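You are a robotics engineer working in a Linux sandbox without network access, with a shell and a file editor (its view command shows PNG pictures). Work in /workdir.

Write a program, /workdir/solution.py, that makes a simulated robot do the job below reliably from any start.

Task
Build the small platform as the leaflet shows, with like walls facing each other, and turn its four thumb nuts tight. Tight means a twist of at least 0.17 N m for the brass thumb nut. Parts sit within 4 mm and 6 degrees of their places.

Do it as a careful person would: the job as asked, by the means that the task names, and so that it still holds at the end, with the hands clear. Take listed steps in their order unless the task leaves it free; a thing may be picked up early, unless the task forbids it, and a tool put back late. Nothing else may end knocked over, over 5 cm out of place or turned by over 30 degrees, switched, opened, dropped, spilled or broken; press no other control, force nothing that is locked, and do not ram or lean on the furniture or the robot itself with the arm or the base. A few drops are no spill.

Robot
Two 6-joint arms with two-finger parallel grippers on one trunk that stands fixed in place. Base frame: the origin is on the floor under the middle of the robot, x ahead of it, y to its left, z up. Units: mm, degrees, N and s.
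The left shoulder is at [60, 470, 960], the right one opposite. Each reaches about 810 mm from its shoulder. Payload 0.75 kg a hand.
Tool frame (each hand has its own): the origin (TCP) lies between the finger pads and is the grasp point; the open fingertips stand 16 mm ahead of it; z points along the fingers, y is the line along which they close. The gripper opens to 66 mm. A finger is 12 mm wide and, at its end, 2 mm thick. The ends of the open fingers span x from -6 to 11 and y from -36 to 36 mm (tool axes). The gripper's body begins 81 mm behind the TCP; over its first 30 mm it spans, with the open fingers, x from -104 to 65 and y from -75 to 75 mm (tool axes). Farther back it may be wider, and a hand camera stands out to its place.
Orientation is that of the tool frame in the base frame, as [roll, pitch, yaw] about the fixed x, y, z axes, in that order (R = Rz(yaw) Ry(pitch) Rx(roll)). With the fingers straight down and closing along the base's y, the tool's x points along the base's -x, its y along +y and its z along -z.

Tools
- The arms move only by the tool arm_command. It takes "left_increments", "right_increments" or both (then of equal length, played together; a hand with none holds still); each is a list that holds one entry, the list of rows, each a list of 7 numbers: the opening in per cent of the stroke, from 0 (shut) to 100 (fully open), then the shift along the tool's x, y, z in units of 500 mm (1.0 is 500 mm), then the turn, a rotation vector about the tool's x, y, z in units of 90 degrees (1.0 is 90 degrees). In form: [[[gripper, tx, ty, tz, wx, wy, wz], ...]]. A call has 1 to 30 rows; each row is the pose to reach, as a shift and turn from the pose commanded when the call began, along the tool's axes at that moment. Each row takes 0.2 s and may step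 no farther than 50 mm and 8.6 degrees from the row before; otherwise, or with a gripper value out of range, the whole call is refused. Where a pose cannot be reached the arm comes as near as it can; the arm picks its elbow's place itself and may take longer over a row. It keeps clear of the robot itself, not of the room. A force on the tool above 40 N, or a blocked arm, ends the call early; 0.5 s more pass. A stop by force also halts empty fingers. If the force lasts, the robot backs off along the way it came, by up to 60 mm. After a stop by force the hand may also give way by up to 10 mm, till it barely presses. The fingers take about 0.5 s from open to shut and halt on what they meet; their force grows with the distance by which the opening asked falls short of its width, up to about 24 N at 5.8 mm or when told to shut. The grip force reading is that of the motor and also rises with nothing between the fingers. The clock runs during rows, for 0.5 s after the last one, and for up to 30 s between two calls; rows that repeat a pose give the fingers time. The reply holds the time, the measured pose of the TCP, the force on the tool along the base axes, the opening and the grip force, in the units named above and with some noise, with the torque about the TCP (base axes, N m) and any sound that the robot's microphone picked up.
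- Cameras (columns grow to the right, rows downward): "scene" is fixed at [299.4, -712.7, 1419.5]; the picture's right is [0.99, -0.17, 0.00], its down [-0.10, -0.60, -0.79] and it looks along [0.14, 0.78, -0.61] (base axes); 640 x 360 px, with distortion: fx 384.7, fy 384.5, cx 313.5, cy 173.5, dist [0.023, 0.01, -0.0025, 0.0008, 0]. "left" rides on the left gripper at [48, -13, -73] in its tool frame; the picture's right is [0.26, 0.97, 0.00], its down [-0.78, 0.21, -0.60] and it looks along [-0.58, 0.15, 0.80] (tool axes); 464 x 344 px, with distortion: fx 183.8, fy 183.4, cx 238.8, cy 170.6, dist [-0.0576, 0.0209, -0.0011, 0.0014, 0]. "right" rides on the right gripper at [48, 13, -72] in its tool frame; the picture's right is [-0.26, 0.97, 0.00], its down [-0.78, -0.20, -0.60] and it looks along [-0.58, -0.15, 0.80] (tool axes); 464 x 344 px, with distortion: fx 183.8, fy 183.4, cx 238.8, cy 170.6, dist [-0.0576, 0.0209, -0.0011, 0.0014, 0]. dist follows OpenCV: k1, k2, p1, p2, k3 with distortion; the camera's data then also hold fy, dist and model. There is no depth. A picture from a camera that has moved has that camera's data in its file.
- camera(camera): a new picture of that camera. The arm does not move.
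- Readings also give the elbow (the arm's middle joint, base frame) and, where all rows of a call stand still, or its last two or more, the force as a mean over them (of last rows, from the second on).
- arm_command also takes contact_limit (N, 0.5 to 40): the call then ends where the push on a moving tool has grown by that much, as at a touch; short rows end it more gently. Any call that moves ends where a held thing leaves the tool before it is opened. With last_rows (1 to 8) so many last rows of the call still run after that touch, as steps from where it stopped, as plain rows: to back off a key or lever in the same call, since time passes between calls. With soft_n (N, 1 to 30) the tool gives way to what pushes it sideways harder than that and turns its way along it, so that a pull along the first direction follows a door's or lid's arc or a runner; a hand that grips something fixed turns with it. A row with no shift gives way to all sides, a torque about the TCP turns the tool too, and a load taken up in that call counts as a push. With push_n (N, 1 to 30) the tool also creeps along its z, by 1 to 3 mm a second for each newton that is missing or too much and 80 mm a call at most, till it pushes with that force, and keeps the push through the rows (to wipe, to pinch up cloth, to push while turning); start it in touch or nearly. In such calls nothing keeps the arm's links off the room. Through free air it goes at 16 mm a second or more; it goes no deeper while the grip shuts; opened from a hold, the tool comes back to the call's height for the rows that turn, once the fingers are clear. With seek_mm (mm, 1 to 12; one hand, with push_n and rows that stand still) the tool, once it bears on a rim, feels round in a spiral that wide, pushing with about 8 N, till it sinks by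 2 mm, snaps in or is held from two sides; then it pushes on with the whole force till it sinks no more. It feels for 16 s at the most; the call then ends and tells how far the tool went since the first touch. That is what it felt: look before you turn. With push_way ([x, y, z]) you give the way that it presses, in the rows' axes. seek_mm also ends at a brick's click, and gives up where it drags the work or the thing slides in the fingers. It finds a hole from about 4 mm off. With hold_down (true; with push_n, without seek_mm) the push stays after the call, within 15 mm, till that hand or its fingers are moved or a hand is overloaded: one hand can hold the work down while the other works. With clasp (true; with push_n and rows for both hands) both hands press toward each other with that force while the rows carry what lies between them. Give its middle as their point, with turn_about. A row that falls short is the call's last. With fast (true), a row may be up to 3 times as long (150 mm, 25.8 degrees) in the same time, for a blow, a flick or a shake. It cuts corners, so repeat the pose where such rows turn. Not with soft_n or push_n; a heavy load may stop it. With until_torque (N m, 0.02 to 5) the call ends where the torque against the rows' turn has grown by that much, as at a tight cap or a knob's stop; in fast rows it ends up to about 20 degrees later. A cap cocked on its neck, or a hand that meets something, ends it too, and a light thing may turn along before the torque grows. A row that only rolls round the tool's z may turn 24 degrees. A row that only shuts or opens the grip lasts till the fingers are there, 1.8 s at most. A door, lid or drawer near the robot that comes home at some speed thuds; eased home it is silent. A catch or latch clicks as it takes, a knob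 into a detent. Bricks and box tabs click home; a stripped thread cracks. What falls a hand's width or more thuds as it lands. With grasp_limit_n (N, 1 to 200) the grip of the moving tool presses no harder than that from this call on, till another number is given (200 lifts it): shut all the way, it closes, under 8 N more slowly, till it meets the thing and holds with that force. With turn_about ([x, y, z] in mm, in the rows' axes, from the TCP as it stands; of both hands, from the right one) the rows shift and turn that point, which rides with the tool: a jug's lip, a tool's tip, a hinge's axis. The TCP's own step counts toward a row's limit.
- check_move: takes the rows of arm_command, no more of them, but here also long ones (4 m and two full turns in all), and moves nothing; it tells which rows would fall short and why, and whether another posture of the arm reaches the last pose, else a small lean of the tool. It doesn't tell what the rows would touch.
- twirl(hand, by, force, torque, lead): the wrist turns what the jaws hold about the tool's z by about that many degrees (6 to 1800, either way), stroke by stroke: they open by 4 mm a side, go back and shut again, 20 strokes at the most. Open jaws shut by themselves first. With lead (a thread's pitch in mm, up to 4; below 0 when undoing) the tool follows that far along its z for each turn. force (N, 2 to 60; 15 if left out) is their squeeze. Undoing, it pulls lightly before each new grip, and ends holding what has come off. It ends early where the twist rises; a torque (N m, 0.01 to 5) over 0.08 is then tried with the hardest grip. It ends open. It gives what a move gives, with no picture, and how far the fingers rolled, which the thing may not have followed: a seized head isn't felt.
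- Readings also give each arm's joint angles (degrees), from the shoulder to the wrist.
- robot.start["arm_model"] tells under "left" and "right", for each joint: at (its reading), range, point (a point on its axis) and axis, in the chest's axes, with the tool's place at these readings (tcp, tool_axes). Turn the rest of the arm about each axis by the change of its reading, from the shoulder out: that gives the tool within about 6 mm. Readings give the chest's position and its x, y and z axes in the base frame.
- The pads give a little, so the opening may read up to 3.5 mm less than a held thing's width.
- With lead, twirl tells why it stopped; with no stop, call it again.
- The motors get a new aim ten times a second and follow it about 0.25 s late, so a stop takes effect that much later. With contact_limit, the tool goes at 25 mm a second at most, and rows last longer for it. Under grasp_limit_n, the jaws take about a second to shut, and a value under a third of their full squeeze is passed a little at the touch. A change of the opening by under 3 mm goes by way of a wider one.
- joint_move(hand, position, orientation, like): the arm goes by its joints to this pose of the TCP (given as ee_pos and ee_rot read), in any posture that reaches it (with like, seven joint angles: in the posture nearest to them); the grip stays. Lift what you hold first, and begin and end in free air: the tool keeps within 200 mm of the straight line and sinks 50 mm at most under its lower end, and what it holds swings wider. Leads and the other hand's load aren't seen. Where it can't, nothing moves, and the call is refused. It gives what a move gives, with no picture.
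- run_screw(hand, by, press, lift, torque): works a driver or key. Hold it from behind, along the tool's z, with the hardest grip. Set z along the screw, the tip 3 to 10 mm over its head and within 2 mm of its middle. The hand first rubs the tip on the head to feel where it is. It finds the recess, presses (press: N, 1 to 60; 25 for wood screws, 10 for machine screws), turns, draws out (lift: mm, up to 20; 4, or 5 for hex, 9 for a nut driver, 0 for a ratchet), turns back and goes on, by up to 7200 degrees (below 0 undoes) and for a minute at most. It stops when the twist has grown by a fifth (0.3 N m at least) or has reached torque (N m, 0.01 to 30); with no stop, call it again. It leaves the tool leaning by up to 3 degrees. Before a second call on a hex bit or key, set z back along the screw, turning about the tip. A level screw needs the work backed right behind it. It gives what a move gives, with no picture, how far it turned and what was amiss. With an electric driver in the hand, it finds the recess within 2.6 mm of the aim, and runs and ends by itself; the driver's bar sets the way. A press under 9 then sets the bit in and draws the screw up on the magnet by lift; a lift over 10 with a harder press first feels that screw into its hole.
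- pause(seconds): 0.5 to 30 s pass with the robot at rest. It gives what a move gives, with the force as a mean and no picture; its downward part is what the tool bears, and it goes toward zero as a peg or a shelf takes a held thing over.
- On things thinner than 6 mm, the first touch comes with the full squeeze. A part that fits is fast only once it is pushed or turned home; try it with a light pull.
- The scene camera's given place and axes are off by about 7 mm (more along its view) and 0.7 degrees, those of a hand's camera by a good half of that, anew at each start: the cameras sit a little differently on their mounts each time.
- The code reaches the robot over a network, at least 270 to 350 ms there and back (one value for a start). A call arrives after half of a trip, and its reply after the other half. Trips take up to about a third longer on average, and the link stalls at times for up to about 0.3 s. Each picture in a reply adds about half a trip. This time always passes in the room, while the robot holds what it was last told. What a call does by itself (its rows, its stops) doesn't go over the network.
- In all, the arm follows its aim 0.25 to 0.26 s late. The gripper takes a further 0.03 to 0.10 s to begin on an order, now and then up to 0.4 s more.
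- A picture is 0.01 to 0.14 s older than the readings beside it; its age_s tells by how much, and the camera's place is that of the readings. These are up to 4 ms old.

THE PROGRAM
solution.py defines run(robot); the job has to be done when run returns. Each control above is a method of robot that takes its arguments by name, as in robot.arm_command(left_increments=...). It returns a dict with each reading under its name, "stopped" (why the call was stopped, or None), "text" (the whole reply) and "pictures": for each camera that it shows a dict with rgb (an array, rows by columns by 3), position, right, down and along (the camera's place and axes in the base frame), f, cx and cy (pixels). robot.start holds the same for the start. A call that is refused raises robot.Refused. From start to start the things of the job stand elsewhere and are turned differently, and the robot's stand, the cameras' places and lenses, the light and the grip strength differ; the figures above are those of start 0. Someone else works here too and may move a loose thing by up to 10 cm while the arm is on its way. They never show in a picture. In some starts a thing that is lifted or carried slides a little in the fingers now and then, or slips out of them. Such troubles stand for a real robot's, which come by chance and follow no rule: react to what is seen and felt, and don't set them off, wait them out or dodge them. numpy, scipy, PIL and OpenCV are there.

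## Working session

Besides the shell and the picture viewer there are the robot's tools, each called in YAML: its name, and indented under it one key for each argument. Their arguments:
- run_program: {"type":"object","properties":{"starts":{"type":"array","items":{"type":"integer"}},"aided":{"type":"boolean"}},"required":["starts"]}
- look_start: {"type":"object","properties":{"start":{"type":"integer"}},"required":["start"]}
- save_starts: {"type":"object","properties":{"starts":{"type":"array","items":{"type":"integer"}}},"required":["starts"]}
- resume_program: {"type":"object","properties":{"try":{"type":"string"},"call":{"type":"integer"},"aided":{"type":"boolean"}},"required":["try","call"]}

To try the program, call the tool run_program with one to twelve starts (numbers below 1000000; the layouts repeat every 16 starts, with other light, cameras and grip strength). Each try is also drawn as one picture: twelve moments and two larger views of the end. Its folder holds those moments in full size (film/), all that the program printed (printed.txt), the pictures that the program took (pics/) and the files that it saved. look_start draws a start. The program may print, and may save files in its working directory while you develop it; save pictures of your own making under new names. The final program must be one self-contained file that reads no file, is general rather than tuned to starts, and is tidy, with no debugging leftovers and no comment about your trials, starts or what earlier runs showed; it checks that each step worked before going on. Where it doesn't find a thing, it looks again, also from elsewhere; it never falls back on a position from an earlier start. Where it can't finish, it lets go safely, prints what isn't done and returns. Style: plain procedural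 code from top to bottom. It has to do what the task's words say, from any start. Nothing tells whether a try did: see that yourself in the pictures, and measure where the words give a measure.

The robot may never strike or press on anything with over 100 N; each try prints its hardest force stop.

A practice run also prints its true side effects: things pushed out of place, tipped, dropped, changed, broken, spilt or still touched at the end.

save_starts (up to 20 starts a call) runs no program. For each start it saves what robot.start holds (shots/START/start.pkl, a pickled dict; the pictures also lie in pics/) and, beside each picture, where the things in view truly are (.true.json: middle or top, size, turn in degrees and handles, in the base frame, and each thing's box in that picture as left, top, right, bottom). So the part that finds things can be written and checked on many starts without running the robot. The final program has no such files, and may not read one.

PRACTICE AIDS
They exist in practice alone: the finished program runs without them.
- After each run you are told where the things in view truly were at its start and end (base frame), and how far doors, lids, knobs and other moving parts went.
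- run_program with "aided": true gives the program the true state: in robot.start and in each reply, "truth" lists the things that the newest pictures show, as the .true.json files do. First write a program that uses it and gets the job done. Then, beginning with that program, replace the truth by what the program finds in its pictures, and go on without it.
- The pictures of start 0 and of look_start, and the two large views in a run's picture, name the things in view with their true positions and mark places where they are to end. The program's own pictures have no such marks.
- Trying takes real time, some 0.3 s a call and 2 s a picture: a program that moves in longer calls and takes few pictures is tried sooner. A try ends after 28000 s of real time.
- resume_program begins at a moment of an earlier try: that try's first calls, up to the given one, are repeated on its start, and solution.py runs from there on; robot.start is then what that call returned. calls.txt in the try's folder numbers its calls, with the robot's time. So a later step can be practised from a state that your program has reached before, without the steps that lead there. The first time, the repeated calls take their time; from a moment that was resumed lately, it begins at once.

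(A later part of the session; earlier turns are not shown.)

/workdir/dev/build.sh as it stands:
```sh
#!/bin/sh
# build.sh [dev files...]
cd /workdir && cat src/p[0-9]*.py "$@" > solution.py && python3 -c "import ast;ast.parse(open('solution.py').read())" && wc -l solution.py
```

run_program:
  starts: [1,2,4,6,9,12]
  aided: true

```text
start 1: the program ran to its end; ended at 777 s after 337 calls; force stops 0; side effects: none; picture: runs/031_start1/film.png
truly, at the start (base frame, mm): platform base middle [498.0, -3.0, 805.0], turned 142.0 degrees; slotted post middle [288.0, -148.0, 790.0], turned -106.0 degrees; slotted post middle [389.0, -251.0, 790.0], turned 4.0 degrees; slotted post middle [439.0, -168.0, 790.0], turned -29.0 degrees; slotted post middle [459.0, -223.0, 790.0], turned -137.0 degrees; white wall panel middle [500.0, 317.0, 795.0], turned -9.0 degrees; black wall panel middle [494.0, 277.0, 795.0], turned -9.0 degrees; black wall panel middle [481.0, 198.0, 795.0], turned -9.0 degrees; white wall panel middle [488.0, 238.0, 795.0], turned -9.0 degrees; top plate middle [467.0, -384.0, 759.0], turned -76.0 degrees; brass thumb nut middle [295.0, 294.0, 748.0], turned -32.0 degrees; brass thumb nut middle [302.0, 88.0, 748.0], turned 166.0 degrees; brass thumb nut middle [293.0, -310.0, 748.0], turned -9.0 degrees; brass thumb nut middle [556.0, -199.0, 748.0], turned -97.0 degrees; plate rest middle [467.0, -384.0, 748.0], turned -76.0 degrees; panel rack middle [491.0, 258.0, 755.0], turned -99.0 degrees
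truly, at the end (base frame, mm): platform base middle [498.0, -3.0, 805.0], turned 142.0 degrees; slotted post middle [288.0, -148.0, 790.0], turned -106.0 degrees; slotted post middle [389.0, -251.0, 790.0], turned 4.0 degrees; slotted post middle [439.0, -168.0, 790.0], turned -29.0 degrees; slotted post middle [459.0, -223.0, 790.0], turned -137.0 degrees; white wall panel middle [503.0, 319.0, 795.0], turned -9.0 degrees; black wall panel middle [494.0, 277.0, 795.0], turned -9.0 degrees; black wall panel middle [482.0, 198.0, 795.0], turned -9.0 degrees; white wall panel middle [489.0, 237.0, 795.0], turned -9.0 degrees; top plate middle [467.0, -384.0, 759.0], turned -76.0 degrees; brass thumb nut middle [302.0, 88.0, 748.0], turned 166.0 degrees; brass thumb nut middle [293.0, -310.0, 748.0], turned -9.0 degrees; brass thumb nut middle [556.0, -199.0, 748.0], turned -97.0 degrees; plate rest middle [467.0, -384.0, 748.0], turned -76.0 degrees; panel rack middle [491.0, 258.0, 755.0], turned -99.0 degrees
grasp 1 row 3 call 73 [('b', 481, 198, 795, -9, 0)] -> [('b', 477, 199, 795, -9, 0)] BACK 1
grasp 1 row 2 call 167 [('w', 488, 238, 795, -9, 0)] -> [('w', 488, 237, 795, -9, 0)] BACK 1
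grasp 3 row 3 call 259 [('w', 500, 317, 795, -9, 0)] -> [('w', 495, 318, 795, -9, 0)] BACK 1

start 2: the program ran to its end; ended at 598 s after 263 calls; force stops 0; side effects: none; picture: runs/031_start2/film.png
truly, at the start (base frame, mm): platform base middle [525.0, 30.0, 805.0], turned 177.0 degrees; slotted post middle [622.0, 176.0, 790.0], turned -140.0 degrees; slotted post middle [360.0, -82.0, 790.0], turned -99.0 degrees; slotted post middle [343.0, 18.0, 790.0], turned 69.0 degrees; slotted post middle [340.0, -168.0, 790.0], turned -85.0 degrees; white wall panel middle [515.0, 323.0, 795.0], turned -20.0 degrees; black wall panel middle [501.0, 285.0, 795.0], turned -20.0 degrees; black wall panel middle [473.0, 210.0, 795.0], turned -20.0 degrees; white wall panel middle [487.0, 248.0, 795.0], turned -20.0 degrees; top plate middle [557.0, -303.0, 759.0], turned -122.0 degrees; brass thumb nut middle [430.0, 434.0, 748.0], turned -143.0 degrees; brass thumb nut middle [345.0, 382.0, 748.0], turned 100.0 degrees; brass thumb nut middle [354.0, -353.0, 748.0], turned -8.0 degrees; brass thumb nut middle [667.0, -158.0, 748.0], turned -138.0 degrees; panel rack middle [494.0, 267.0, 755.0], turned -110.0 degrees
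truly, at the end (base frame, mm): platform base middle [525.0, 30.0, 805.0], turned 177.0 degrees; slotted post middle [622.0, 176.0, 790.0], turned -140.0 degrees; slotted post middle [360.0, -82.0, 790.0], turned -99.0 degrees; slotted post middle [343.0, 18.0, 790.0], turned 69.0 degrees; slotted post middle [340.0, -168.0, 790.0], turned -85.0 degrees; white wall panel middle [521.0, 385.0, 759.0], turned -20.0 degrees; black wall panel middle [502.0, 285.0, 795.0], turned -20.0 degrees; black wall panel middle [473.0, 210.0, 795.0], turned -20.0 degrees; white wall panel middle [487.0, 248.0, 795.0], turned -20.0 degrees; top plate middle [557.0, -303.0, 759.0], turned -122.0 degrees; brass thumb nut middle [430.0, 434.0, 748.0], turned -143.0 degrees; brass thumb nut middle [345.0, 382.0, 748.0], turned 100.0 degrees; brass thumb nut middle [354.0, -353.0, 748.0], turned -8.0 degrees; brass thumb nut middle [667.0, -158.0, 748.0], turned -138.0 degrees; panel rack middle [494.0, 267.0, 755.0], turned -110.0 degrees
grasp 1 row 2 call 73 [('b', 501, 285, 795, -20, 0)] -> [('b', 495, 287, 795, -20, 0)] BACK 1
grasp 1 row 3 call 163 [('w', 515, 323, 795, -20, 0)] -> [('w', 521, 385, 759, -20, 111)] no way; no way;

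start 4: the program ran to its end; ended at 766 s after 335 calls; force stops 0; side effects: none; picture: runs/031_start4/film.png
truly, at the start (base frame, mm): platform base middle [553.0, 23.0, 805.0], turned 24.0 degrees; slotted post middle [461.0, -166.0, 790.0], turned 40.0 degrees; slotted post middle [636.0, -173.0, 790.0], turned 15.0 degrees; slotted post middle [392.0, -8.0, 790.0], turned -132.0 degrees; slotted post middle [767.0, -235.0, 790.0], turned -83.0 degrees; white wall panel middle [555.0, 324.0, 795.0], turned -14.0 degrees; black wall panel middle [545.0, 285.0, 795.0], turned -14.0 degrees; black wall panel middle [526.0, 207.0, 795.0], turned -14.0 degrees; white wall panel middle [536.0, 246.0, 795.0], turned -14.0 degrees; top plate middle [405.0, -382.0, 759.0], turned -62.0 degrees; brass thumb nut middle [419.0, 223.0, 748.0], turned -162.0 degrees; brass thumb nut middle [354.0, 226.0, 748.0], turned 55.0 degrees; brass thumb nut middle [331.0, 125.0, 748.0], turned -174.0 degrees; brass thumb nut middle [367.0, 68.0, 748.0], turned 73.0 degrees; plate rest middle [405.0, -382.0, 748.0], turned -62.0 degrees; panel rack middle [540.0, 266.0, 755.0], turned -104.0 degrees
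truly, at the end (base frame, mm): platform base middle [553.0, 23.0, 805.0], turned 24.0 degrees; slotted post middle [461.0, -166.0, 790.0], turned 40.0 degrees; slotted post middle [636.0, -173.0, 790.0], turned 15.0 degrees; slotted post middle [392.0, -8.0, 790.0], turned -132.0 degrees; slotted post middle [767.0, -235.0, 790.0], turned -83.0 degrees; white wall panel middle [555.0, 324.0, 795.0], turned -14.0 degrees; black wall panel middle [545.0, 285.0, 795.0], turned -13.0 degrees; black wall panel middle [526.0, 205.0, 795.0], turned -14.0 degrees; white wall panel middle [539.0, 248.0, 795.0], turned -14.0 degrees; top plate middle [405.0, -382.0, 759.0], turned -62.0 degrees; brass thumb nut middle [419.0, 223.0, 748.0], turned -162.0 degrees; brass thumb nut middle [354.0, 226.0, 748.0], turned 55.0 degrees; brass thumb nut middle [331.0, 125.0, 748.0], turned -174.0 degrees; brass thumb nut middle [367.0, 68.0, 748.0], turned 73.0 degrees; panel rack middle [541.0, 266.0, 755.0], turned -104.0 degrees
grasp 1 row 1 call 73 [('w', 555, 324, 795, -14, 0)] -> [('w', 549, 326, 795, -14, 0)] BACK 1
grasp 3 row 4 call 165 [('b', 545, 285, 795, -14, 0)] -> [('b', 539, 287, 795, -14, 0)] BACK 1
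grasp 1 row 4 call 256 [('b', 526, 207, 795, -14, 0), ('w', 536, 246, 795, -14, 0)] -> [('b', 526, 205, 795, -14, 4), ('w', 521, 228, 808, -14, 29)] BACK 7

start 6: the program ran to its end; ended at 727 s after 329 calls; force stops 0; side effects: none; picture: runs/031_start6/film.png
truly, at the start (base frame, mm): platform base middle [496.0, 74.0, 805.0], turned -93.0 degrees; slotted post middle [583.0, -118.0, 790.0], turned -43.0 degrees; slotted post middle [463.0, -148.0, 790.0], turned -101.0 degrees; slotted post middle [457.0, 272.0, 790.0], turned 50.0 degrees; slotted post middle [318.0, -38.0, 790.0], turned -111.0 degrees; white wall panel middle [587.0, 365.0, 795.0], turned -4.0 degrees; black wall panel middle [584.0, 326.0, 795.0], turned -4.0 degrees; black wall panel middle [579.0, 246.0, 795.0], turned -4.0 degrees; white wall panel middle [582.0, 286.0, 795.0], turned -4.0 degrees; top plate middle [468.0, -317.0, 759.0], turned -66.0 degrees; brass thumb nut middle [471.0, 375.0, 748.0], turned -131.0 degrees; brass thumb nut middle [401.0, 473.0, 748.0], turned -140.0 degrees; brass thumb nut middle [315.0, 18.0, 748.0], turned -22.0 degrees; brass thumb nut middle [638.0, -31.0, 748.0], turned -75.0 degrees; panel rack middle [583.0, 306.0, 755.0], turned -94.0 degrees
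truly, at the end (base frame, mm): platform base middle [496.0, 74.0, 805.0], turned -93.0 degrees; slotted post middle [583.0, -118.0, 790.0], turned -43.0 degrees; slotted post middle [463.0, -148.0, 790.0], turned -101.0 degrees; slotted post middle [457.0, 272.0, 790.0], turned 50.0 degrees; slotted post middle [318.0, -38.0, 790.0], turned -111.0 degrees; white wall panel middle [588.0, 365.0, 795.0], turned -3.0 degrees; black wall panel middle [584.0, 325.0, 795.0], turned -4.0 degrees; black wall panel middle [579.0, 246.0, 795.0], turned -3.0 degrees; white wall panel middle [582.0, 285.0, 795.0], turned -4.0 degrees; top plate middle [468.0, -317.0, 759.0], turned -66.0 degrees; brass thumb nut middle [471.0, 375.0, 748.0], turned -131.0 degrees; brass thumb nut middle [401.0, 473.0, 748.0], turned -140.0 degrees; brass thumb nut middle [315.0, 18.0, 748.0], turned -22.0 degrees; brass thumb nut middle [638.0, -31.0, 748.0], turned -75.0 degrees; panel rack middle [583.0, 306.0, 755.0], turned -94.0 degrees
grasp 3 row 2 call 73 [('w', 582, 286, 795, -4, 0)] -> [('w', 577, 286, 795, -4, 0)] BACK 1
grasp 2 row 1 call 163 [('b', 579, 246, 795, -4, 0)] -> [('b', 579, 245, 795, -4, 0)] BACK 1
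grasp 2 row 3 call 253 [('w', 587, 365, 795, -4, 0)] -> [('w', 582, 366, 795, -4, 0)] BACK 1

start 9: the program ran to its end; ended at 740 s after 327 calls; force stops 0; side effects: none; picture: runs/031_start9/film.png
truly, at the start (base frame, mm): platform base middle [386.0, 65.0, 805.0], turned 106.0 degrees; slotted post middle [557.0, -198.0, 790.0], turned 131.0 degrees; slotted post middle [519.0, -90.0, 790.0], turned -142.0 degrees; slotted post middle [434.0, -76.0, 790.0], turned 82.0 degrees; slotted post middle [405.0, -122.0, 790.0], turned 176.0 degrees; white wall panel middle [414.0, 397.0, 795.0], turned -18.0 degrees; black wall panel middle [402.0, 359.0, 795.0], turned -18.0 degrees; black wall panel middle [377.0, 283.0, 795.0], turned -18.0 degrees; white wall panel middle [390.0, 321.0, 795.0], turned -18.0 degrees; top plate middle [345.0, -339.0, 759.0], turned -81.0 degrees; brass thumb nut middle [271.0, 208.0, 748.0], turned -91.0 degrees; brass thumb nut middle [526.0, 212.0, 748.0], turned 154.0 degrees; brass thumb nut middle [480.0, -177.0, 748.0], turned 92.0 degrees; brass thumb nut middle [327.0, -146.0, 748.0], turned -57.0 degrees; panel rack middle [396.0, 340.0, 755.0], turned -108.0 degrees; leaflet middle [726.0, 55.0, 873.0], turned -89.0 degrees
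truly, at the end (base frame, mm): platform base middle [386.0, 65.0, 805.0], turned 106.0 degrees; slotted post middle [557.0, -198.0, 790.0], turned 131.0 degrees; slotted post middle [519.0, -90.0, 790.0], turned -142.0 degrees; slotted post middle [434.0, -76.0, 790.0], turned 82.0 degrees; slotted post middle [405.0, -122.0, 790.0], turned 176.0 degrees; white wall panel middle [414.0, 397.0, 795.0], turned -18.0 degrees; black wall panel middle [403.0, 358.0, 795.0], turned -18.0 degrees; black wall panel middle [380.0, 284.0, 795.0], turned -18.0 degrees; white wall panel middle [390.0, 320.0, 795.0], turned -18.0 degrees; top plate middle [345.0, -339.0, 759.0], turned -81.0 degrees; brass thumb nut middle [271.0, 208.0, 748.0], turned -91.0 degrees; brass thumb nut middle [526.0, 212.0, 748.0], turned 154.0 degrees; brass thumb nut middle [480.0, -177.0, 748.0], turned 92.0 degrees; brass thumb nut middle [327.0, -146.0, 748.0], turned -57.0 degrees; panel rack middle [396.0, 339.0, 755.0], turned -108.0 degrees
grasp 1 row 1 call 73 [('w', 390, 321, 795, -18, 0)] -> [('w', 386, 321, 795, -18, 0)] BACK 1
grasp 0 row 1 call 163 [('b', 377, 282, 795, -18, 0)] -> [('b', 374, 283, 795, -18, 0)] BACK 1
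grasp 2 row 4 call 251 [('b', 402, 359, 795, -18, 0)] -> [('b', 398, 360, 795, -18, 0)] BACK 1

start 12: the program ran to its end; ended at 423 s after 175 calls; force stops 0; side effects: none; picture: runs/031_start12/film.png
truly, at the start (base frame, mm): platform base middle [490.0, 90.0, 805.0], turned -88.0 degrees; slotted post middle [513.0, -73.0, 790.0], turned -133.0 degrees; slotted post middle [385.0, -63.0, 790.0], turned 176.0 degrees; slotted post middle [365.0, 251.0, 790.0], turned -143.0 degrees; slotted post middle [677.0, -118.0, 790.0], turned 0.0 degrees; white wall panel middle [549.0, 390.0, 795.0], turned 16.0 degrees; black wall panel middle [560.0, 352.0, 795.0], turned 16.0 degrees; black wall panel middle [582.0, 275.0, 795.0], turned 16.0 degrees; white wall panel middle [571.0, 314.0, 795.0], turned 16.0 degrees; top plate middle [496.0, -273.0, 759.0], turned -118.0 degrees; brass thumb nut middle [454.0, 281.0, 748.0], turned 102.0 degrees; brass thumb nut middle [496.0, 505.0, 748.0], turned -111.0 degrees; brass thumb nut middle [452.0, -129.0, 748.0], turned -141.0 degrees; brass thumb nut middle [643.0, 47.0, 748.0], turned 114.0 degrees; panel rack middle [565.0, 333.0, 755.0], turned -74.0 degrees
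truly, at the end (base frame, mm): platform base middle [490.0, 90.0, 805.0], turned -88.0 degrees; slotted post middle [513.0, -73.0, 790.0], turned -133.0 degrees; slotted post middle [385.0, -63.0, 790.0], turned 176.0 degrees; slotted post middle [365.0, 251.0, 790.0], turned -143.0 degrees; slotted post middle [677.0, -118.0, 790.0], turned 0.0 degrees; white wall panel middle [549.0, 390.0, 795.0], turned 16.0 degrees; black wall panel middle [560.0, 352.0, 795.0], turned 16.0 degrees; black wall panel middle [593.0, 220.0, 766.0], turned 12.0 degrees; white wall panel middle [571.0, 314.0, 795.0], turned 16.0 degrees; top plate middle [496.0, -273.0, 759.0], turned -118.0 degrees; brass thumb nut middle [454.0, 281.0, 748.0], turned 102.0 degrees; brass thumb nut middle [496.0, 505.0, 748.0], turned -111.0 degrees; brass thumb nut middle [452.0, -129.0, 748.0], turned -141.0 degrees; plate rest middle [496.0, -273.0, 748.0], turned -118.0 degrees; panel rack middle [565.0, 333.0, 755.0], turned -74.0 degrees
grasp 1 row 4 call 75 [('b', 582, 275, 795, 16, 0)] -> [('b', 593, 220, 766, 12, 102)] no way; no way;
```

```bash
cd /workdir && dev/build.sh dev/dbg.py && rm -rf src_032 && cp -r src src_032
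```

```text
2167 solution.py
```

run_program:
  starts: [34,49,51,52,53,54,55,57,59,61,62,63]
  aided: true

```text
start 34: the program ran to its end; ended at 1803 s after 649 calls; force stops 0; side effects: kit post on the floor; picture: runs/032_start34/film.png
truly, at the start (base frame, mm): platform base middle [525.0, 30.0, 805.0], turned 177.0 degrees; slotted post middle [622.0, 176.0, 790.0], turned -140.0 degrees; slotted post middle [360.0, -82.0, 790.0], turned -99.0 degrees; slotted post middle [343.0, 18.0, 790.0], turned 69.0 degrees; slotted post middle [340.0, -168.0, 790.0], turned -85.0 degrees; white wall panel middle [515.0, 323.0, 795.0], turned -20.0 degrees; black wall panel middle [501.0, 285.0, 795.0], turned -20.0 degrees; black wall panel middle [473.0, 210.0, 795.0], turned -20.0 degrees; white wall panel middle [487.0, 248.0, 795.0], turned -20.0 degrees; top plate middle [557.0, -303.0, 759.0], turned -122.0 degrees; brass thumb nut middle [430.0, 434.0, 748.0], turned -143.0 degrees; brass thumb nut middle [345.0, 382.0, 748.0], turned 100.0 degrees; brass thumb nut middle [354.0, -353.0, 748.0], turned -8.0 degrees; brass thumb nut middle [667.0, -158.0, 748.0], turned -138.0 degrees; panel rack middle [494.0, 267.0, 755.0], turned -110.0 degrees
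truly, at the end (base frame, mm): platform base middle [372.0, 30.0, 805.0], turned 177.0 degrees; slotted post middle [443.0, 95.0, 800.0], turned 177.0 degrees; slotted post middle [302.0, -33.0, 800.0], turned -93.0 degrees; slotted post middle [308.0, 101.0, 800.0], turned -3.0 degrees; slotted post middle [146.0, -253.0, 16.0], turned -96.0 degrees; white wall panel middle [515.0, 323.0, 795.0], turned -20.0 degrees; black wall panel middle [501.0, 285.0, 795.0], turned -20.0 degrees; black wall panel middle [473.0, 210.0, 795.0], turned -20.0 degrees; white wall panel middle [487.0, 248.0, 795.0], turned -20.0 degrees; top plate middle [557.0, -303.0, 759.0], turned -122.0 degrees; brass thumb nut middle [345.0, 382.0, 748.0], turned 100.0 degrees; brass thumb nut middle [354.0, -353.0, 748.0], turned -8.0 degrees; brass thumb nut middle [667.0, -158.0, 748.0], turned -138.0 degrees; panel rack middle [494.0, 267.0, 755.0], turned -110.0 degrees
Setback: the right arm was stopped: stopped in row 10 (right hand): the held thing left the tool; the commanded pose is now the measured one.
Setback: no post is to be had for the next step.
Setback: no post is to be had for the next step.
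Setback: no post is to be had for the next step.
Setback: no post is to be had for the next step.
Setback: no post is to be had for the next step.
Not done: posts to set: 1, panels to set: 4, plates to set: 1, nuts to set: 4, nuts to tighten: 4

start 49: the program ran to its end; ended at 2460 s after 1413 calls; force stops 0; side effects: none; picture: runs/032_start49/film.png
truly, at the start (base frame, mm): platform base middle [498.0, -3.0, 805.0], turned 142.0 degrees; slotted post middle [288.0, -148.0, 790.0], turned -106.0 degrees; slotted post middle [389.0, -251.0, 790.0], turned 4.0 degrees; slotted post middle [439.0, -168.0, 790.0], turned -29.0 degrees; slotted post middle [459.0, -223.0, 790.0], turned -137.0 degrees; white wall panel middle [500.0, 317.0, 795.0], turned -9.0 degrees; black wall panel middle [494.0, 277.0, 795.0], turned -9.0 degrees; black wall panel middle [481.0, 198.0, 795.0], turned -9.0 degrees; white wall panel middle [488.0, 238.0, 795.0], turned -9.0 degrees; top plate middle [467.0, -384.0, 759.0], turned -76.0 degrees; brass thumb nut middle [295.0, 294.0, 748.0], turned -32.0 degrees; brass thumb nut middle [302.0, 88.0, 748.0], turned 166.0 degrees; brass thumb nut middle [293.0, -310.0, 748.0], turned -9.0 degrees; brass thumb nut middle [556.0, -199.0, 748.0], turned -97.0 degrees; panel rack middle [491.0, 258.0, 755.0], turned -99.0 degrees
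truly, at the end (base frame, mm): platform base middle [313.0, 54.0, 805.0], turned 90.0 degrees; slotted post middle [380.0, 122.0, 800.0], turned -89.0 degrees; slotted post middle [245.0, 121.0, 800.0], turned 0.0 degrees; slotted post middle [246.0, -14.0, 800.0], turned -1.0 degrees; white wall panel middle [314.0, -14.0, 801.0], turned 1.0 degrees; black wall panel middle [381.0, 54.0, 801.0], turned -90.0 degrees; black wall panel middle [246.0, 54.0, 801.0], turned -90.0 degrees; white wall panel middle [313.0, 121.0, 801.0], turned 0.0 degrees; top plate middle [313.0, 54.0, 853.0], turned 0.0 degrees; brass thumb nut middle [380.0, 122.0, 864.0], turned -99.0 degrees; brass thumb nut middle [245.0, 121.0, 864.0], turned 52.0 degrees; brass thumb nut middle [246.0, -14.0, 864.0], turned 30.0 degrees; brass thumb nut middle [381.0, -13.0, 864.0], turned 129.0 degrees; plate rest middle [467.0, -384.0, 748.0], turned -76.0 degrees; panel rack middle [491.0, 258.0, 755.0], turned -99.0 degrees
Done. Twist on the nuts, N m: 0.26, 0.31, 0.26, 0.34

start 51: the program ran to its end; ended at 2145 s after 1104 calls; force stops 0; side effects: none; picture: runs/032_start51/film.png
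truly, at the start (base frame, mm): platform base middle [468.0, 16.0, 805.0], turned -94.0 degrees; slotted post middle [531.0, -173.0, 790.0], turned 3.0 degrees; slotted post middle [487.0, -118.0, 790.0], turned 44.0 degrees; slotted post middle [350.0, -306.0, 790.0], turned -78.0 degrees; slotted post middle [283.0, -86.0, 790.0], turned -30.0 degrees; white wall panel middle [408.0, 288.0, 795.0], turned -1.0 degrees; black wall panel middle [407.0, 248.0, 795.0], turned -1.0 degrees; black wall panel middle [406.0, 168.0, 795.0], turned -1.0 degrees; white wall panel middle [407.0, 208.0, 795.0], turned -1.0 degrees; top plate middle [570.0, -403.0, 759.0], turned -102.0 degrees; brass thumb nut middle [318.0, 55.0, 748.0], turned 40.0 degrees; brass thumb nut middle [526.0, 153.0, 748.0], turned -131.0 degrees; brass thumb nut middle [640.0, -161.0, 748.0], turned 88.0 degrees; brass thumb nut middle [591.0, -193.0, 748.0], turned 31.0 degrees; panel rack middle [407.0, 228.0, 755.0], turned -91.0 degrees; plate rest middle [570.0, -403.0, 748.0], turned -102.0 degrees
truly, at the end (base frame, mm): platform base middle [345.0, 16.0, 805.0], turned -32.0 degrees; slotted post middle [438.0, 37.0, 800.0], turned 58.0 degrees; slotted post middle [323.0, 108.0, 800.0], turned 60.0 degrees; slotted post middle [252.0, -6.0, 800.0], turned -32.0 degrees; slotted post middle [367.0, -77.0, 800.0], turned -32.0 degrees; white wall panel middle [381.0, 73.0, 801.0], turned -32.0 degrees; black wall panel middle [403.0, -20.0, 801.0], turned -122.0 degrees; black wall panel middle [288.0, 51.0, 801.0], turned -122.0 degrees; white wall panel middle [308.0, -41.0, 801.0], turned -32.0 degrees; top plate middle [346.0, 16.0, 853.0], turned -32.0 degrees; brass thumb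 nut middle [323.0, 109.0, 864.0], turned 45.0 degrees; brass thumb nut middle [438.0, 37.0, 864.0], turned -163.0 degrees; brass thumb nut middle [366.0, -77.0, 864.0], turned 75.0 degrees; brass thumb nut middle [252.0, -6.0, 864.0], turned 21.0 degrees; panel rack middle [406.0, 233.0, 755.0], turned -91.0 degrees; plate rest middle [570.0, -403.0, 748.0], turned -102.0 degrees
Done. Twist on the nuts, N m: 0.34, 0.37, 0.36, 0.38

start 52: the program ran to its end; ended at 2218 s after 1153 calls; force stops 0; side effects: none; picture: runs/032_start52/film.png
truly, at the start (base frame, mm): platform base middle [553.0, 23.0, 805.0], turned 24.0 degrees; slotted post middle [461.0, -166.0, 790.0], turned 40.0 degrees; slotted post middle [636.0, -173.0, 790.0], turned 15.0 degrees; slotted post middle [392.0, -8.0, 790.0], turned -132.0 degrees; slotted post middle [767.0, -235.0, 790.0], turned -83.0 degrees; white wall panel middle [555.0, 324.0, 795.0], turned -14.0 degrees; black wall panel middle [545.0, 285.0, 795.0], turned -14.0 degrees; black wall panel middle [526.0, 207.0, 795.0], turned -14.0 degrees; white wall panel middle [536.0, 246.0, 795.0], turned -14.0 degrees; top plate middle [405.0, -382.0, 759.0], turned -62.0 degrees; brass thumb nut middle [419.0, 223.0, 748.0], turned -162.0 degrees; brass thumb nut middle [354.0, 226.0, 748.0], turned 55.0 degrees; brass thumb nut middle [331.0, 125.0, 748.0], turned -174.0 degrees; brass thumb nut middle [367.0, 68.0, 748.0], turned 73.0 degrees; plate rest middle [405.0, -382.0, 748.0], turned -62.0 degrees; panel rack middle [540.0, 266.0, 755.0], turned -104.0 degrees
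truly, at the end (base frame, mm): platform base middle [370.0, 8.0, 805.0], turned 83.0 degrees; slotted post middle [295.0, -52.0, 800.0], turned 82.0 degrees; slotted post middle [445.0, 67.0, 800.0], turned 84.0 degrees; slotted post middle [430.0, -67.0, 800.0], turned -96.0 degrees; slotted post middle [311.0, 82.0, 800.0], turned -97.0 degrees; white wall panel middle [362.0, -60.0, 801.0], turned -6.0 degrees; black wall panel middle [303.0, 15.0, 801.0], turned -97.0 degrees; white wall panel middle [378.0, 74.0, 801.0], turned -6.0 degrees; top plate middle [369.0, 7.0, 853.0], turned -6.0 degrees; brass thumb nut middle [429.0, -67.0, 864.0], turned 113.0 degrees; brass thumb nut middle [295.0, -52.0, 864.0], turned -30.0 degrees; brass thumb nut middle [311.0, 82.0, 864.0], turned 133.0 degrees; brass thumb nut middle [445.0, 67.0, 864.0], turned 99.0 degrees; plate rest middle [405.0, -382.0, 748.0], turned -62.0 degrees; panel rack middle [540.0, 266.0, 755.0], turned -104.0 degrees
Done. Twist on the nuts, N m: 0.34, 0.28, 0.30, 0.30

start 53: the program ran to its end; ended at 1948 s after 1069 calls; force stops 0; side effects: none; picture: runs/032_start53/film.png
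truly, at the start (base frame, mm): platform base middle [554.0, 116.0, 805.0], turned 102.0 degrees; slotted post middle [380.0, -201.0, 790.0], turned -172.0 degrees; slotted post middle [395.0, -142.0, 790.0], turned -93.0 degrees; slotted post middle [315.0, -161.0, 790.0], turned -97.0 degrees; slotted post middle [299.0, 102.0, 790.0], turned 28.0 degrees; white wall panel middle [490.0, 402.0, 795.0], turned -13.0 degrees; black wall panel middle [481.0, 363.0, 795.0], turned -13.0 degrees; black wall panel middle [463.0, 285.0, 795.0], turned -13.0 degrees; white wall panel middle [472.0, 324.0, 795.0], turned -13.0 degrees; top plate middle [395.0, -335.0, 759.0], turned -107.0 degrees; brass thumb nut middle [370.0, 221.0, 748.0], turned -25.0 degrees; brass thumb nut middle [359.0, 380.0, 748.0], turned -175.0 degrees; brass thumb nut middle [502.0, -35.0, 748.0], turned -69.0 degrees; brass thumb nut middle [417.0, -91.0, 748.0], turned -3.0 degrees; plate rest middle [395.0, -335.0, 748.0], turned -107.0 degrees; panel rack middle [477.0, 344.0, 755.0], turned -103.0 degrees
truly, at the end (base frame, mm): platform base middle [349.0, 25.0, 805.0], turned 66.0 degrees; slotted post middle [315.0, 114.0, 800.0], turned -114.0 degrees; slotted post middle [384.0, -63.0, 800.0], turned -112.0 degrees; slotted post middle [438.0, 60.0, 800.0], turned 66.0 degrees; white wall panel middle [375.0, 87.0, 801.0], turned -24.0 degrees; black wall panel middle [411.0, -2.0, 801.0], turned -114.0 degrees; white wall panel middle [322.0, -37.0, 801.0], turned -23.0 degrees; top plate middle [350.0, 25.0, 853.0], turned -24.0 degrees; brass thumb nut middle [438.0, 60.0, 864.0], turned -55.0 degrees; brass thumb nut middle [314.0, 114.0, 864.0], turned 96.0 degrees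; brass thumb nut middle [384.0, -64.0, 864.0], turned -63.0 degrees; brass thumb nut middle [260.0, -10.0, 864.0], turned 120.0 degrees; plate rest middle [395.0, -335.0, 748.0], turned -107.0 degrees; panel rack middle [477.0, 344.0, 755.0], turned -103.0 degrees
Done. Twist on the nuts, N m: 0.27, 0.28, 0.33, 0.30

start 54: the program ran to its end; ended at 2091 s after 1141 calls; force stops 0; side effects: none; picture: runs/032_start54/film.png
truly, at the start (base frame, mm): platform base middle [496.0, 74.0, 805.0], turned -93.0 degrees; slotted post middle [584.0, -118.0, 790.0], turned -43.0 degrees; slotted post middle [463.0, -148.0, 790.0], turned -101.0 degrees; slotted post middle [457.0, 272.0, 790.0], turned 50.0 degrees; slotted post middle [318.0, -38.0, 790.0], turned -111.0 degrees; white wall panel middle [587.0, 366.0, 795.0], turned -4.0 degrees; black wall panel middle [584.0, 326.0, 795.0], turned -4.0 degrees; black wall panel middle [579.0, 246.0, 795.0], turned -4.0 degrees; white wall panel middle [582.0, 286.0, 795.0], turned -4.0 degrees; top plate middle [468.0, -317.0, 759.0], turned -66.0 degrees; brass thumb nut middle [471.0, 375.0, 748.0], turned -131.0 degrees; brass thumb nut middle [401.0, 473.0, 748.0], turned -140.0 degrees; brass thumb nut middle [315.0, 18.0, 748.0], turned -22.0 degrees; brass thumb nut middle [638.0, -31.0, 748.0], turned -75.0 degrees; panel rack middle [583.0, 306.0, 755.0], turned -94.0 degrees
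truly, at the end (base frame, mm): platform base middle [389.0, 16.0, 805.0], turned -99.0 degrees; slotted post middle [334.0, 93.0, 800.0], turned -10.0 degrees; slotted post middle [467.0, 71.0, 800.0], turned 81.0 degrees; slotted post middle [445.0, -62.0, 800.0], turned -98.0 degrees; white wall panel middle [401.0, 82.0, 801.0], turned -9.0 degrees; white wall panel middle [378.0, -51.0, 801.0], turned -9.0 degrees; top plate middle [390.0, 16.0, 853.0], turned -9.0 degrees; brass thumb nut middle [312.0, -40.0, 864.0], turned 125.0 degrees; brass thumb nut middle [334.0, 93.0, 864.0], turned 137.0 degrees; brass thumb nut middle [467.0, 71.0, 864.0], turned 10.0 degrees; brass thumb nut middle [445.0, -62.0, 864.0], turned 54.0 degrees; plate rest middle [468.0, -317.0, 748.0], turned -66.0 degrees; panel rack middle [583.0, 306.0, 755.0], turned -94.0 degrees
Setback: the nut is not in the fingers.
Done. Twist on the nuts, N m: 0.24, 0.26, 0.25, 0.28

start 55: the program ran to its end; ended at 1990 s after 1032 calls; force stops 0; side effects: none; picture: runs/032_start55/film.png
truly, at the start (base frame, mm): platform base middle [503.0, 149.0, 805.0], turned 8.0 degrees; slotted post middle [347.0, -40.0, 790.0], turned -85.0 degrees; slotted post middle [302.0, 121.0, 790.0], turned -119.0 degrees; slotted post middle [595.0, 16.0, 790.0], turned -21.0 degrees; slotted post middle [354.0, 232.0, 790.0], turned 131.0 degrees; white wall panel middle [525.0, 441.0, 795.0], turned -12.0 degrees; black wall panel middle [516.0, 402.0, 795.0], turned -12.0 degrees; black wall panel middle [499.0, 324.0, 795.0], turned -12.0 degrees; white wall panel middle [508.0, 363.0, 795.0], turned -12.0 degrees; top plate middle [401.0, -218.0, 759.0], turned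 -80.0 degrees; brass thumb nut middle [409.0, 314.0, 748.0], turned 96.0 degrees; brass thumb nut middle [321.0, 71.0, 748.0], turned -24.0 degrees; brass thumb nut middle [232.0, -92.0, 748.0], turned 99.0 degrees; brass thumb nut middle [280.0, -43.0, 748.0], turned 31.0 degrees; panel rack middle [512.0, 382.0, 755.0], turned -102.0 degrees; leaflet middle [743.0, 129.0, 873.0], turned -87.0 degrees
truly, at the end (base frame, mm): platform base middle [325.0, 117.0, 805.0], turned -9.0 degrees; slotted post middle [248.0, 61.0, 800.0], turned -99.0 degrees; slotted post middle [269.0, 194.0, 800.0], turned -99.0 degrees; slotted post middle [382.0, 40.0, 800.0], turned -8.0 degrees; slotted post middle [402.0, 173.0, 800.0], turned 171.0 degrees; white wall panel middle [337.0, 183.0, 801.0], turned -9.0 degrees; white wall panel middle [315.0, 50.0, 801.0], turned -9.0 degrees; top plate middle [326.0, 117.0, 853.0], turned -9.0 degrees; brass thumb nut middle [402.0, 174.0, 864.0], turned 36.0 degrees; brass thumb nut middle [248.0, 61.0, 864.0], turned -95.0 degrees; brass thumb nut middle [381.0, 40.0, 864.0], turned -112.0 degrees; brass thumb nut middle [269.0, 194.0, 864.0], turned 110.0 degrees; panel rack middle [512.0, 382.0, 755.0], turned -102.0 degrees; plate rest middle [401.0, -218.0, 748.0], turned -80.0 degrees
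Setback: the plate is not in the fingers.
Done. Twist on the nuts, N m: 0.34, 0.38, 0.35, 0.39

start 57: the program ran to its end; ended at 1875 s after 1033 calls; force stops 0; side effects: none; picture: runs/032_start57/film.png
truly, at the start (base frame, mm): platform base middle [386.0, 65.0, 805.0], turned 106.0 degrees; slotted post middle [557.0, -198.0, 790.0], turned 131.0 degrees; slotted post middle [519.0, -91.0, 790.0], turned -142.0 degrees; slotted post middle [434.0, -76.0, 790.0], turned 82.0 degrees; slotted post middle [405.0, -122.0, 790.0], turned 176.0 degrees; white wall panel middle [414.0, 397.0, 795.0], turned -18.0 degrees; black wall panel middle [402.0, 358.0, 795.0], turned -18.0 degrees; black wall panel middle [377.0, 282.0, 795.0], turned -18.0 degrees; white wall panel middle [390.0, 320.0, 795.0], turned -18.0 degrees; top plate middle [345.0, -339.0, 759.0], turned -81.0 degrees; brass thumb nut middle [271.0, 208.0, 748.0], turned -91.0 degrees; brass thumb nut middle [526.0, 212.0, 748.0], turned 154.0 degrees; brass thumb nut middle [480.0, -177.0, 748.0], turned 92.0 degrees; brass thumb nut middle [327.0, -146.0, 748.0], turned -57.0 degrees; plate rest middle [345.0, -339.0, 748.0], turned -81.0 degrees; panel rack middle [396.0, 339.0, 755.0], turned -108.0 degrees
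truly, at the end (base frame, mm): platform base middle [295.0, 38.0, 805.0], turned 151.0 degrees; slotted post middle [388.0, 65.0, 800.0], turned 152.0 degrees; slotted post middle [269.0, 129.0, 800.0], turned -119.0 degrees; slotted post middle [322.0, -54.0, 800.0], turned 61.0 degrees; slotted post middle [204.0, 11.0, 800.0], turned -28.0 degrees; white wall panel middle [327.0, 97.0, 801.0], turned -29.0 degrees; black wall panel middle [356.0, 6.0, 801.0], turned -119.0 degrees; white wall panel middle [263.0, -22.0, 801.0], turned -29.0 degrees; top plate middle [297.0, 38.0, 853.0], turned -29.0 degrees; brass thumb nut middle [269.0, 129.0, 864.0], turned 176.0 degrees; brass thumb nut middle [387.0, 64.0, 864.0], turned 77.0 degrees; brass thumb nut middle [204.0, 11.0, 864.0], turned 94.0 degrees; brass thumb nut middle [322.0, -54.0, 864.0], turned -65.0 degrees; plate rest middle [345.0, -339.0, 748.0], turned -81.0 degrees; panel rack middle [396.0, 340.0, 755.0], turned -108.0 degrees
Done. Twist on the nuts, N m: 0.36, 0.33, 0.25, 0.35

start 59: the program ran to its end; ended at 1806 s after 973 calls; force stops 0; side effects: none; picture: runs/032_start59/film.png
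truly, at the start (base frame, mm): platform base middle [365.0, 150.0, 805.0], turned -3.0 degrees; slotted post middle [426.0, -137.0, 790.0], turned 134.0 degrees; slotted post middle [511.0, 40.0, 790.0], turned -24.0 degrees; slotted post middle [613.0, 123.0, 790.0], turned -83.0 degrees; slotted post middle [390.0, -74.0, 790.0], turned 32.0 degrees; white wall panel middle [516.0, 406.0, 795.0], turned -3.0 degrees; black wall panel middle [514.0, 367.0, 795.0], turned -3.0 degrees; black wall panel middle [510.0, 287.0, 795.0], turned -3.0 degrees; white wall panel middle [512.0, 327.0, 795.0], turned -3.0 degrees; top plate middle [401.0, -318.0, 759.0], turned -109.0 degrees; brass thumb nut middle [288.0, 468.0, 748.0], turned 168.0 degrees; brass thumb nut middle [513.0, 520.0, 748.0], turned 52.0 degrees; brass thumb nut middle [317.0, 3.0, 748.0], turned -10.0 degrees; brass thumb nut middle [368.0, 7.0, 748.0], turned -114.0 degrees; panel rack middle [513.0, 347.0, 755.0], turned -93.0 degrees
truly, at the end (base frame, mm): platform base middle [359.0, 161.0, 805.0], turned -1.0 degrees; slotted post middle [290.0, 96.0, 800.0], turned 178.0 degrees; slotted post middle [429.0, 227.0, 800.0], turned -1.0 degrees; slotted post middle [425.0, 92.0, 800.0], turned 179.0 degrees; slotted post middle [294.0, 230.0, 800.0], turned -2.0 degrees; white wall panel middle [359.0, 93.0, 801.0], turned -2.0 degrees; black wall panel middle [293.0, 163.0, 801.0], turned -91.0 degrees; white wall panel middle [362.0, 228.0, 801.0], turned -1.0 degrees; top plate middle [360.0, 162.0, 853.0], turned 178.0 degrees; brass thumb nut middle [428.0, 227.0, 864.0], turned 133.0 degrees; brass thumb nut middle [425.0, 92.0, 864.0], turned -57.0 degrees; brass thumb nut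 middle [290.0, 96.0, 864.0], turned -58.0 degrees; brass thumb nut middle [293.0, 231.0, 864.0], turned -103.0 degrees; plate rest middle [401.0, -318.0, 748.0], turned -109.0 degrees; panel rack middle [513.0, 347.0, 755.0], turned -93.0 degrees
Done. Twist on the nuts, N m: 0.29, 0.31, 0.33, 0.30

start 61: the program ran to its end; ended at 2142 s after 1154 calls; force stops 0; side effects: none; picture: runs/032_start61/film.png
truly, at the start (base frame, mm): platform base middle [505.0, -5.0, 805.0], turned 180.0 degrees; slotted post middle [480.0, -211.0, 790.0], turned -89.0 degrees; slotted post middle [678.0, 56.0, 790.0], turned -178.0 degrees; slotted post middle [565.0, -148.0, 790.0], turned 55.0 degrees; slotted post middle [319.0, -222.0, 790.0], turned -122.0 degrees; white wall panel middle [571.0, 257.0, 795.0], turned 30.0 degrees; black wall panel middle [591.0, 222.0, 795.0], turned 30.0 degrees; black wall panel middle [631.0, 153.0, 795.0], turned 30.0 degrees; white wall panel middle [611.0, 188.0, 795.0], turned 30.0 degrees; top plate middle [486.0, -386.0, 759.0], turned -71.0 degrees; brass thumb nut middle [383.0, 163.0, 748.0], turned -166.0 degrees; brass thumb nut middle [351.0, 371.0, 748.0], turned 72.0 degrees; brass thumb nut middle [525.0, -197.0, 748.0], turned 177.0 degrees; brass thumb nut middle [600.0, -210.0, 748.0], turned 98.0 degrees; plate rest middle [486.0, -386.0, 748.0], turned -71.0 degrees
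truly, at the end (base frame, mm): platform base middle [369.0, 9.0, 805.0], turned 173.0 degrees; slotted post middle [428.0, -67.0, 800.0], turned -6.0 degrees; slotted post middle [445.0, 67.0, 800.0], turned 83.0 degrees; slotted post middle [311.0, 84.0, 800.0], turned 83.0 degrees; slotted post middle [294.0, -50.0, 800.0], turned -98.0 degrees; white wall panel middle [378.0, 75.0, 801.0], turned -7.0 degrees; black wall panel middle [303.0, 17.0, 801.0], turned -97.0 degrees; black wall panel middle [436.0, 0.0, 801.0], turned -98.0 degrees; white wall panel middle [360.0, -59.0, 801.0], turned -7.0 degrees; top plate middle [370.0, 9.0, 853.0], turned -7.0 degrees; brass thumb nut middle [445.0, 67.0, 864.0], turned -142.0 degrees; brass thumb nut middle [311.0, 84.0, 864.0], turned -79.0 degrees; brass thumb nut middle [294.0, -50.0, 864.0], turned 151.0 degrees; brass thumb nut middle [428.0, -67.0, 864.0], turned 136.0 degrees; plate rest middle [486.0, -386.0, 748.0], turned -71.0 degrees
Done. Twist on the nuts, N m: 0.25, 0.25, 0.23, 0.26

start 62: the program ran to its end; ended at 2098 s after 1099 calls; force stops 0; side effects: none; picture: runs/032_start62/film.png
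truly, at the start (base frame, mm): platform base middle [476.0, 174.0, 805.0], turned -96.0 degrees; slotted post middle [273.0, -132.0, 790.0], turned -12.0 degrees; slotted post middle [563.0, -37.0, 790.0], turned 25.0 degrees; slotted post middle [493.0, 37.0, 790.0], turned -60.0 degrees; slotted post middle [396.0, -18.0, 790.0], turned -119.0 degrees; white wall panel middle [417.0, 490.0, 795.0], turned 35.0 degrees; black wall panel middle [441.0, 458.0, 795.0], turned 35.0 degrees; black wall panel middle [487.0, 392.0, 795.0], turned 35.0 degrees; white wall panel middle [464.0, 425.0, 795.0], turned 35.0 degrees; top plate middle [489.0, -278.0, 759.0], turned -96.0 degrees; brass thumb nut middle [643.0, 418.0, 748.0], turned 73.0 degrees; brass thumb nut middle [329.0, 357.0, 748.0], turned -130.0 degrees; brass thumb nut middle [329.0, -139.0, 748.0], turned -152.0 degrees; brass thumb nut middle [432.0, -146.0, 748.0], turned -107.0 degrees; plate rest middle [489.0, -278.0, 748.0], turned -96.0 degrees; panel rack middle [452.0, 441.0, 755.0], turned -55.0 degrees
truly, at the end (base frame, mm): platform base middle [327.0, 39.0, 805.0], turned -90.0 degrees; slotted post middle [393.0, -29.0, 800.0], turned -1.0 degrees; slotted post middle [260.0, 107.0, 800.0], turned 90.0 degrees; slotted post middle [395.0, 106.0, 800.0], turned -90.0 degrees; slotted post middle [258.0, -28.0, 800.0], turned -90.0 degrees; white wall panel middle [328.0, 106.0, 801.0], turned 0.0 degrees; black wall panel middle [259.0, 40.0, 801.0], turned -91.0 degrees; white wall panel middle [326.0, -29.0, 801.0], turned 0.0 degrees; top plate middle [327.0, 39.0, 853.0], turned -1.0 degrees; brass thumb nut middle [260.0, 107.0, 864.0], turned -111.0 degrees; brass thumb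 nut middle [395.0, 106.0, 864.0], turned 134.0 degrees; brass thumb nut middle [259.0, -28.0, 864.0], turned -132.0 degrees; brass thumb nut middle [394.0, -29.0, 864.0], turned -96.0 degrees; panel rack middle [452.0, 441.0, 755.0], turned -55.0 degrees; plate rest middle [489.0, -278.0, 748.0], turned -96.0 degrees
Done. Twist on the nuts, N m: 0.30, 0.30, 0.32, 0.33

start 63: the program ran to its end; ended at 2120 s after 1106 calls; force stops 0; side effects: none; picture: runs/032_start63/film.png
truly, at the start (base frame, mm): platform base middle [459.0, 80.0, 805.0], turned -11.0 degrees; slotted post middle [631.0, 7.0, 790.0], turned -123.0 degrees; slotted post middle [705.0, -320.0, 790.0], turned -110.0 degrees; slotted post middle [562.0, -60.0, 790.0], turned 78.0 degrees; slotted post middle [523.0, -125.0, 790.0], turned 127.0 degrees; white wall panel middle [582.0, 381.0, 795.0], turned -11.0 degrees; black wall panel middle [574.0, 342.0, 795.0], turned -11.0 degrees; black wall panel middle [558.0, 264.0, 795.0], turned -11.0 degrees; white wall panel middle [566.0, 303.0, 795.0], turned -11.0 degrees; top plate middle [479.0, -334.0, 759.0], turned -70.0 degrees; brass thumb nut middle [330.0, 287.0, 748.0], turned 162.0 degrees; brass thumb nut middle [392.0, 378.0, 748.0], turned 131.0 degrees; brass thumb nut middle [523.0, -178.0, 748.0], turned 73.0 degrees; brass thumb nut middle [408.0, -137.0, 748.0], turned -45.0 degrees; panel rack middle [570.0, 322.0, 755.0], turned -101.0 degrees; leaflet middle [784.0, 116.0, 873.0], turned -91.0 degrees
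truly, at the end (base frame, mm): platform base middle [382.0, 16.0, 805.0], turned -4.0 degrees; slotted post middle [454.0, 78.0, 800.0], turned 177.0 degrees; slotted post middle [319.0, 87.0, 800.0], turned -4.0 degrees; slotted post middle [445.0, -57.0, 800.0], turned 86.0 degrees; slotted post middle [310.0, -47.0, 800.0], turned 176.0 degrees; white wall panel middle [377.0, -53.0, 801.0], turned -4.0 degrees; black wall panel middle [315.0, 19.0, 801.0], turned -94.0 degrees; white wall panel middle [387.0, 82.0, 801.0], turned -4.0 degrees; top plate middle [382.0, 16.0, 853.0], turned -4.0 degrees; brass thumb nut middle [319.0, 88.0, 864.0], turned 79.0 degrees; brass thumb nut middle [454.0, 78.0, 864.0], turned 31.0 degrees; brass thumb nut middle [309.0, -47.0, 864.0], turned 108.0 degrees; brass thumb nut middle [444.0, -56.0, 864.0], turned -48.0 degrees; plate rest middle [479.0, -334.0, 748.0], turned -70.0 degrees; panel rack middle [570.0, 322.0, 755.0], turned -101.0 degrees
Done. Twist on the nuts, N m: 0.24, 0.31, 0.31, 0.32
```

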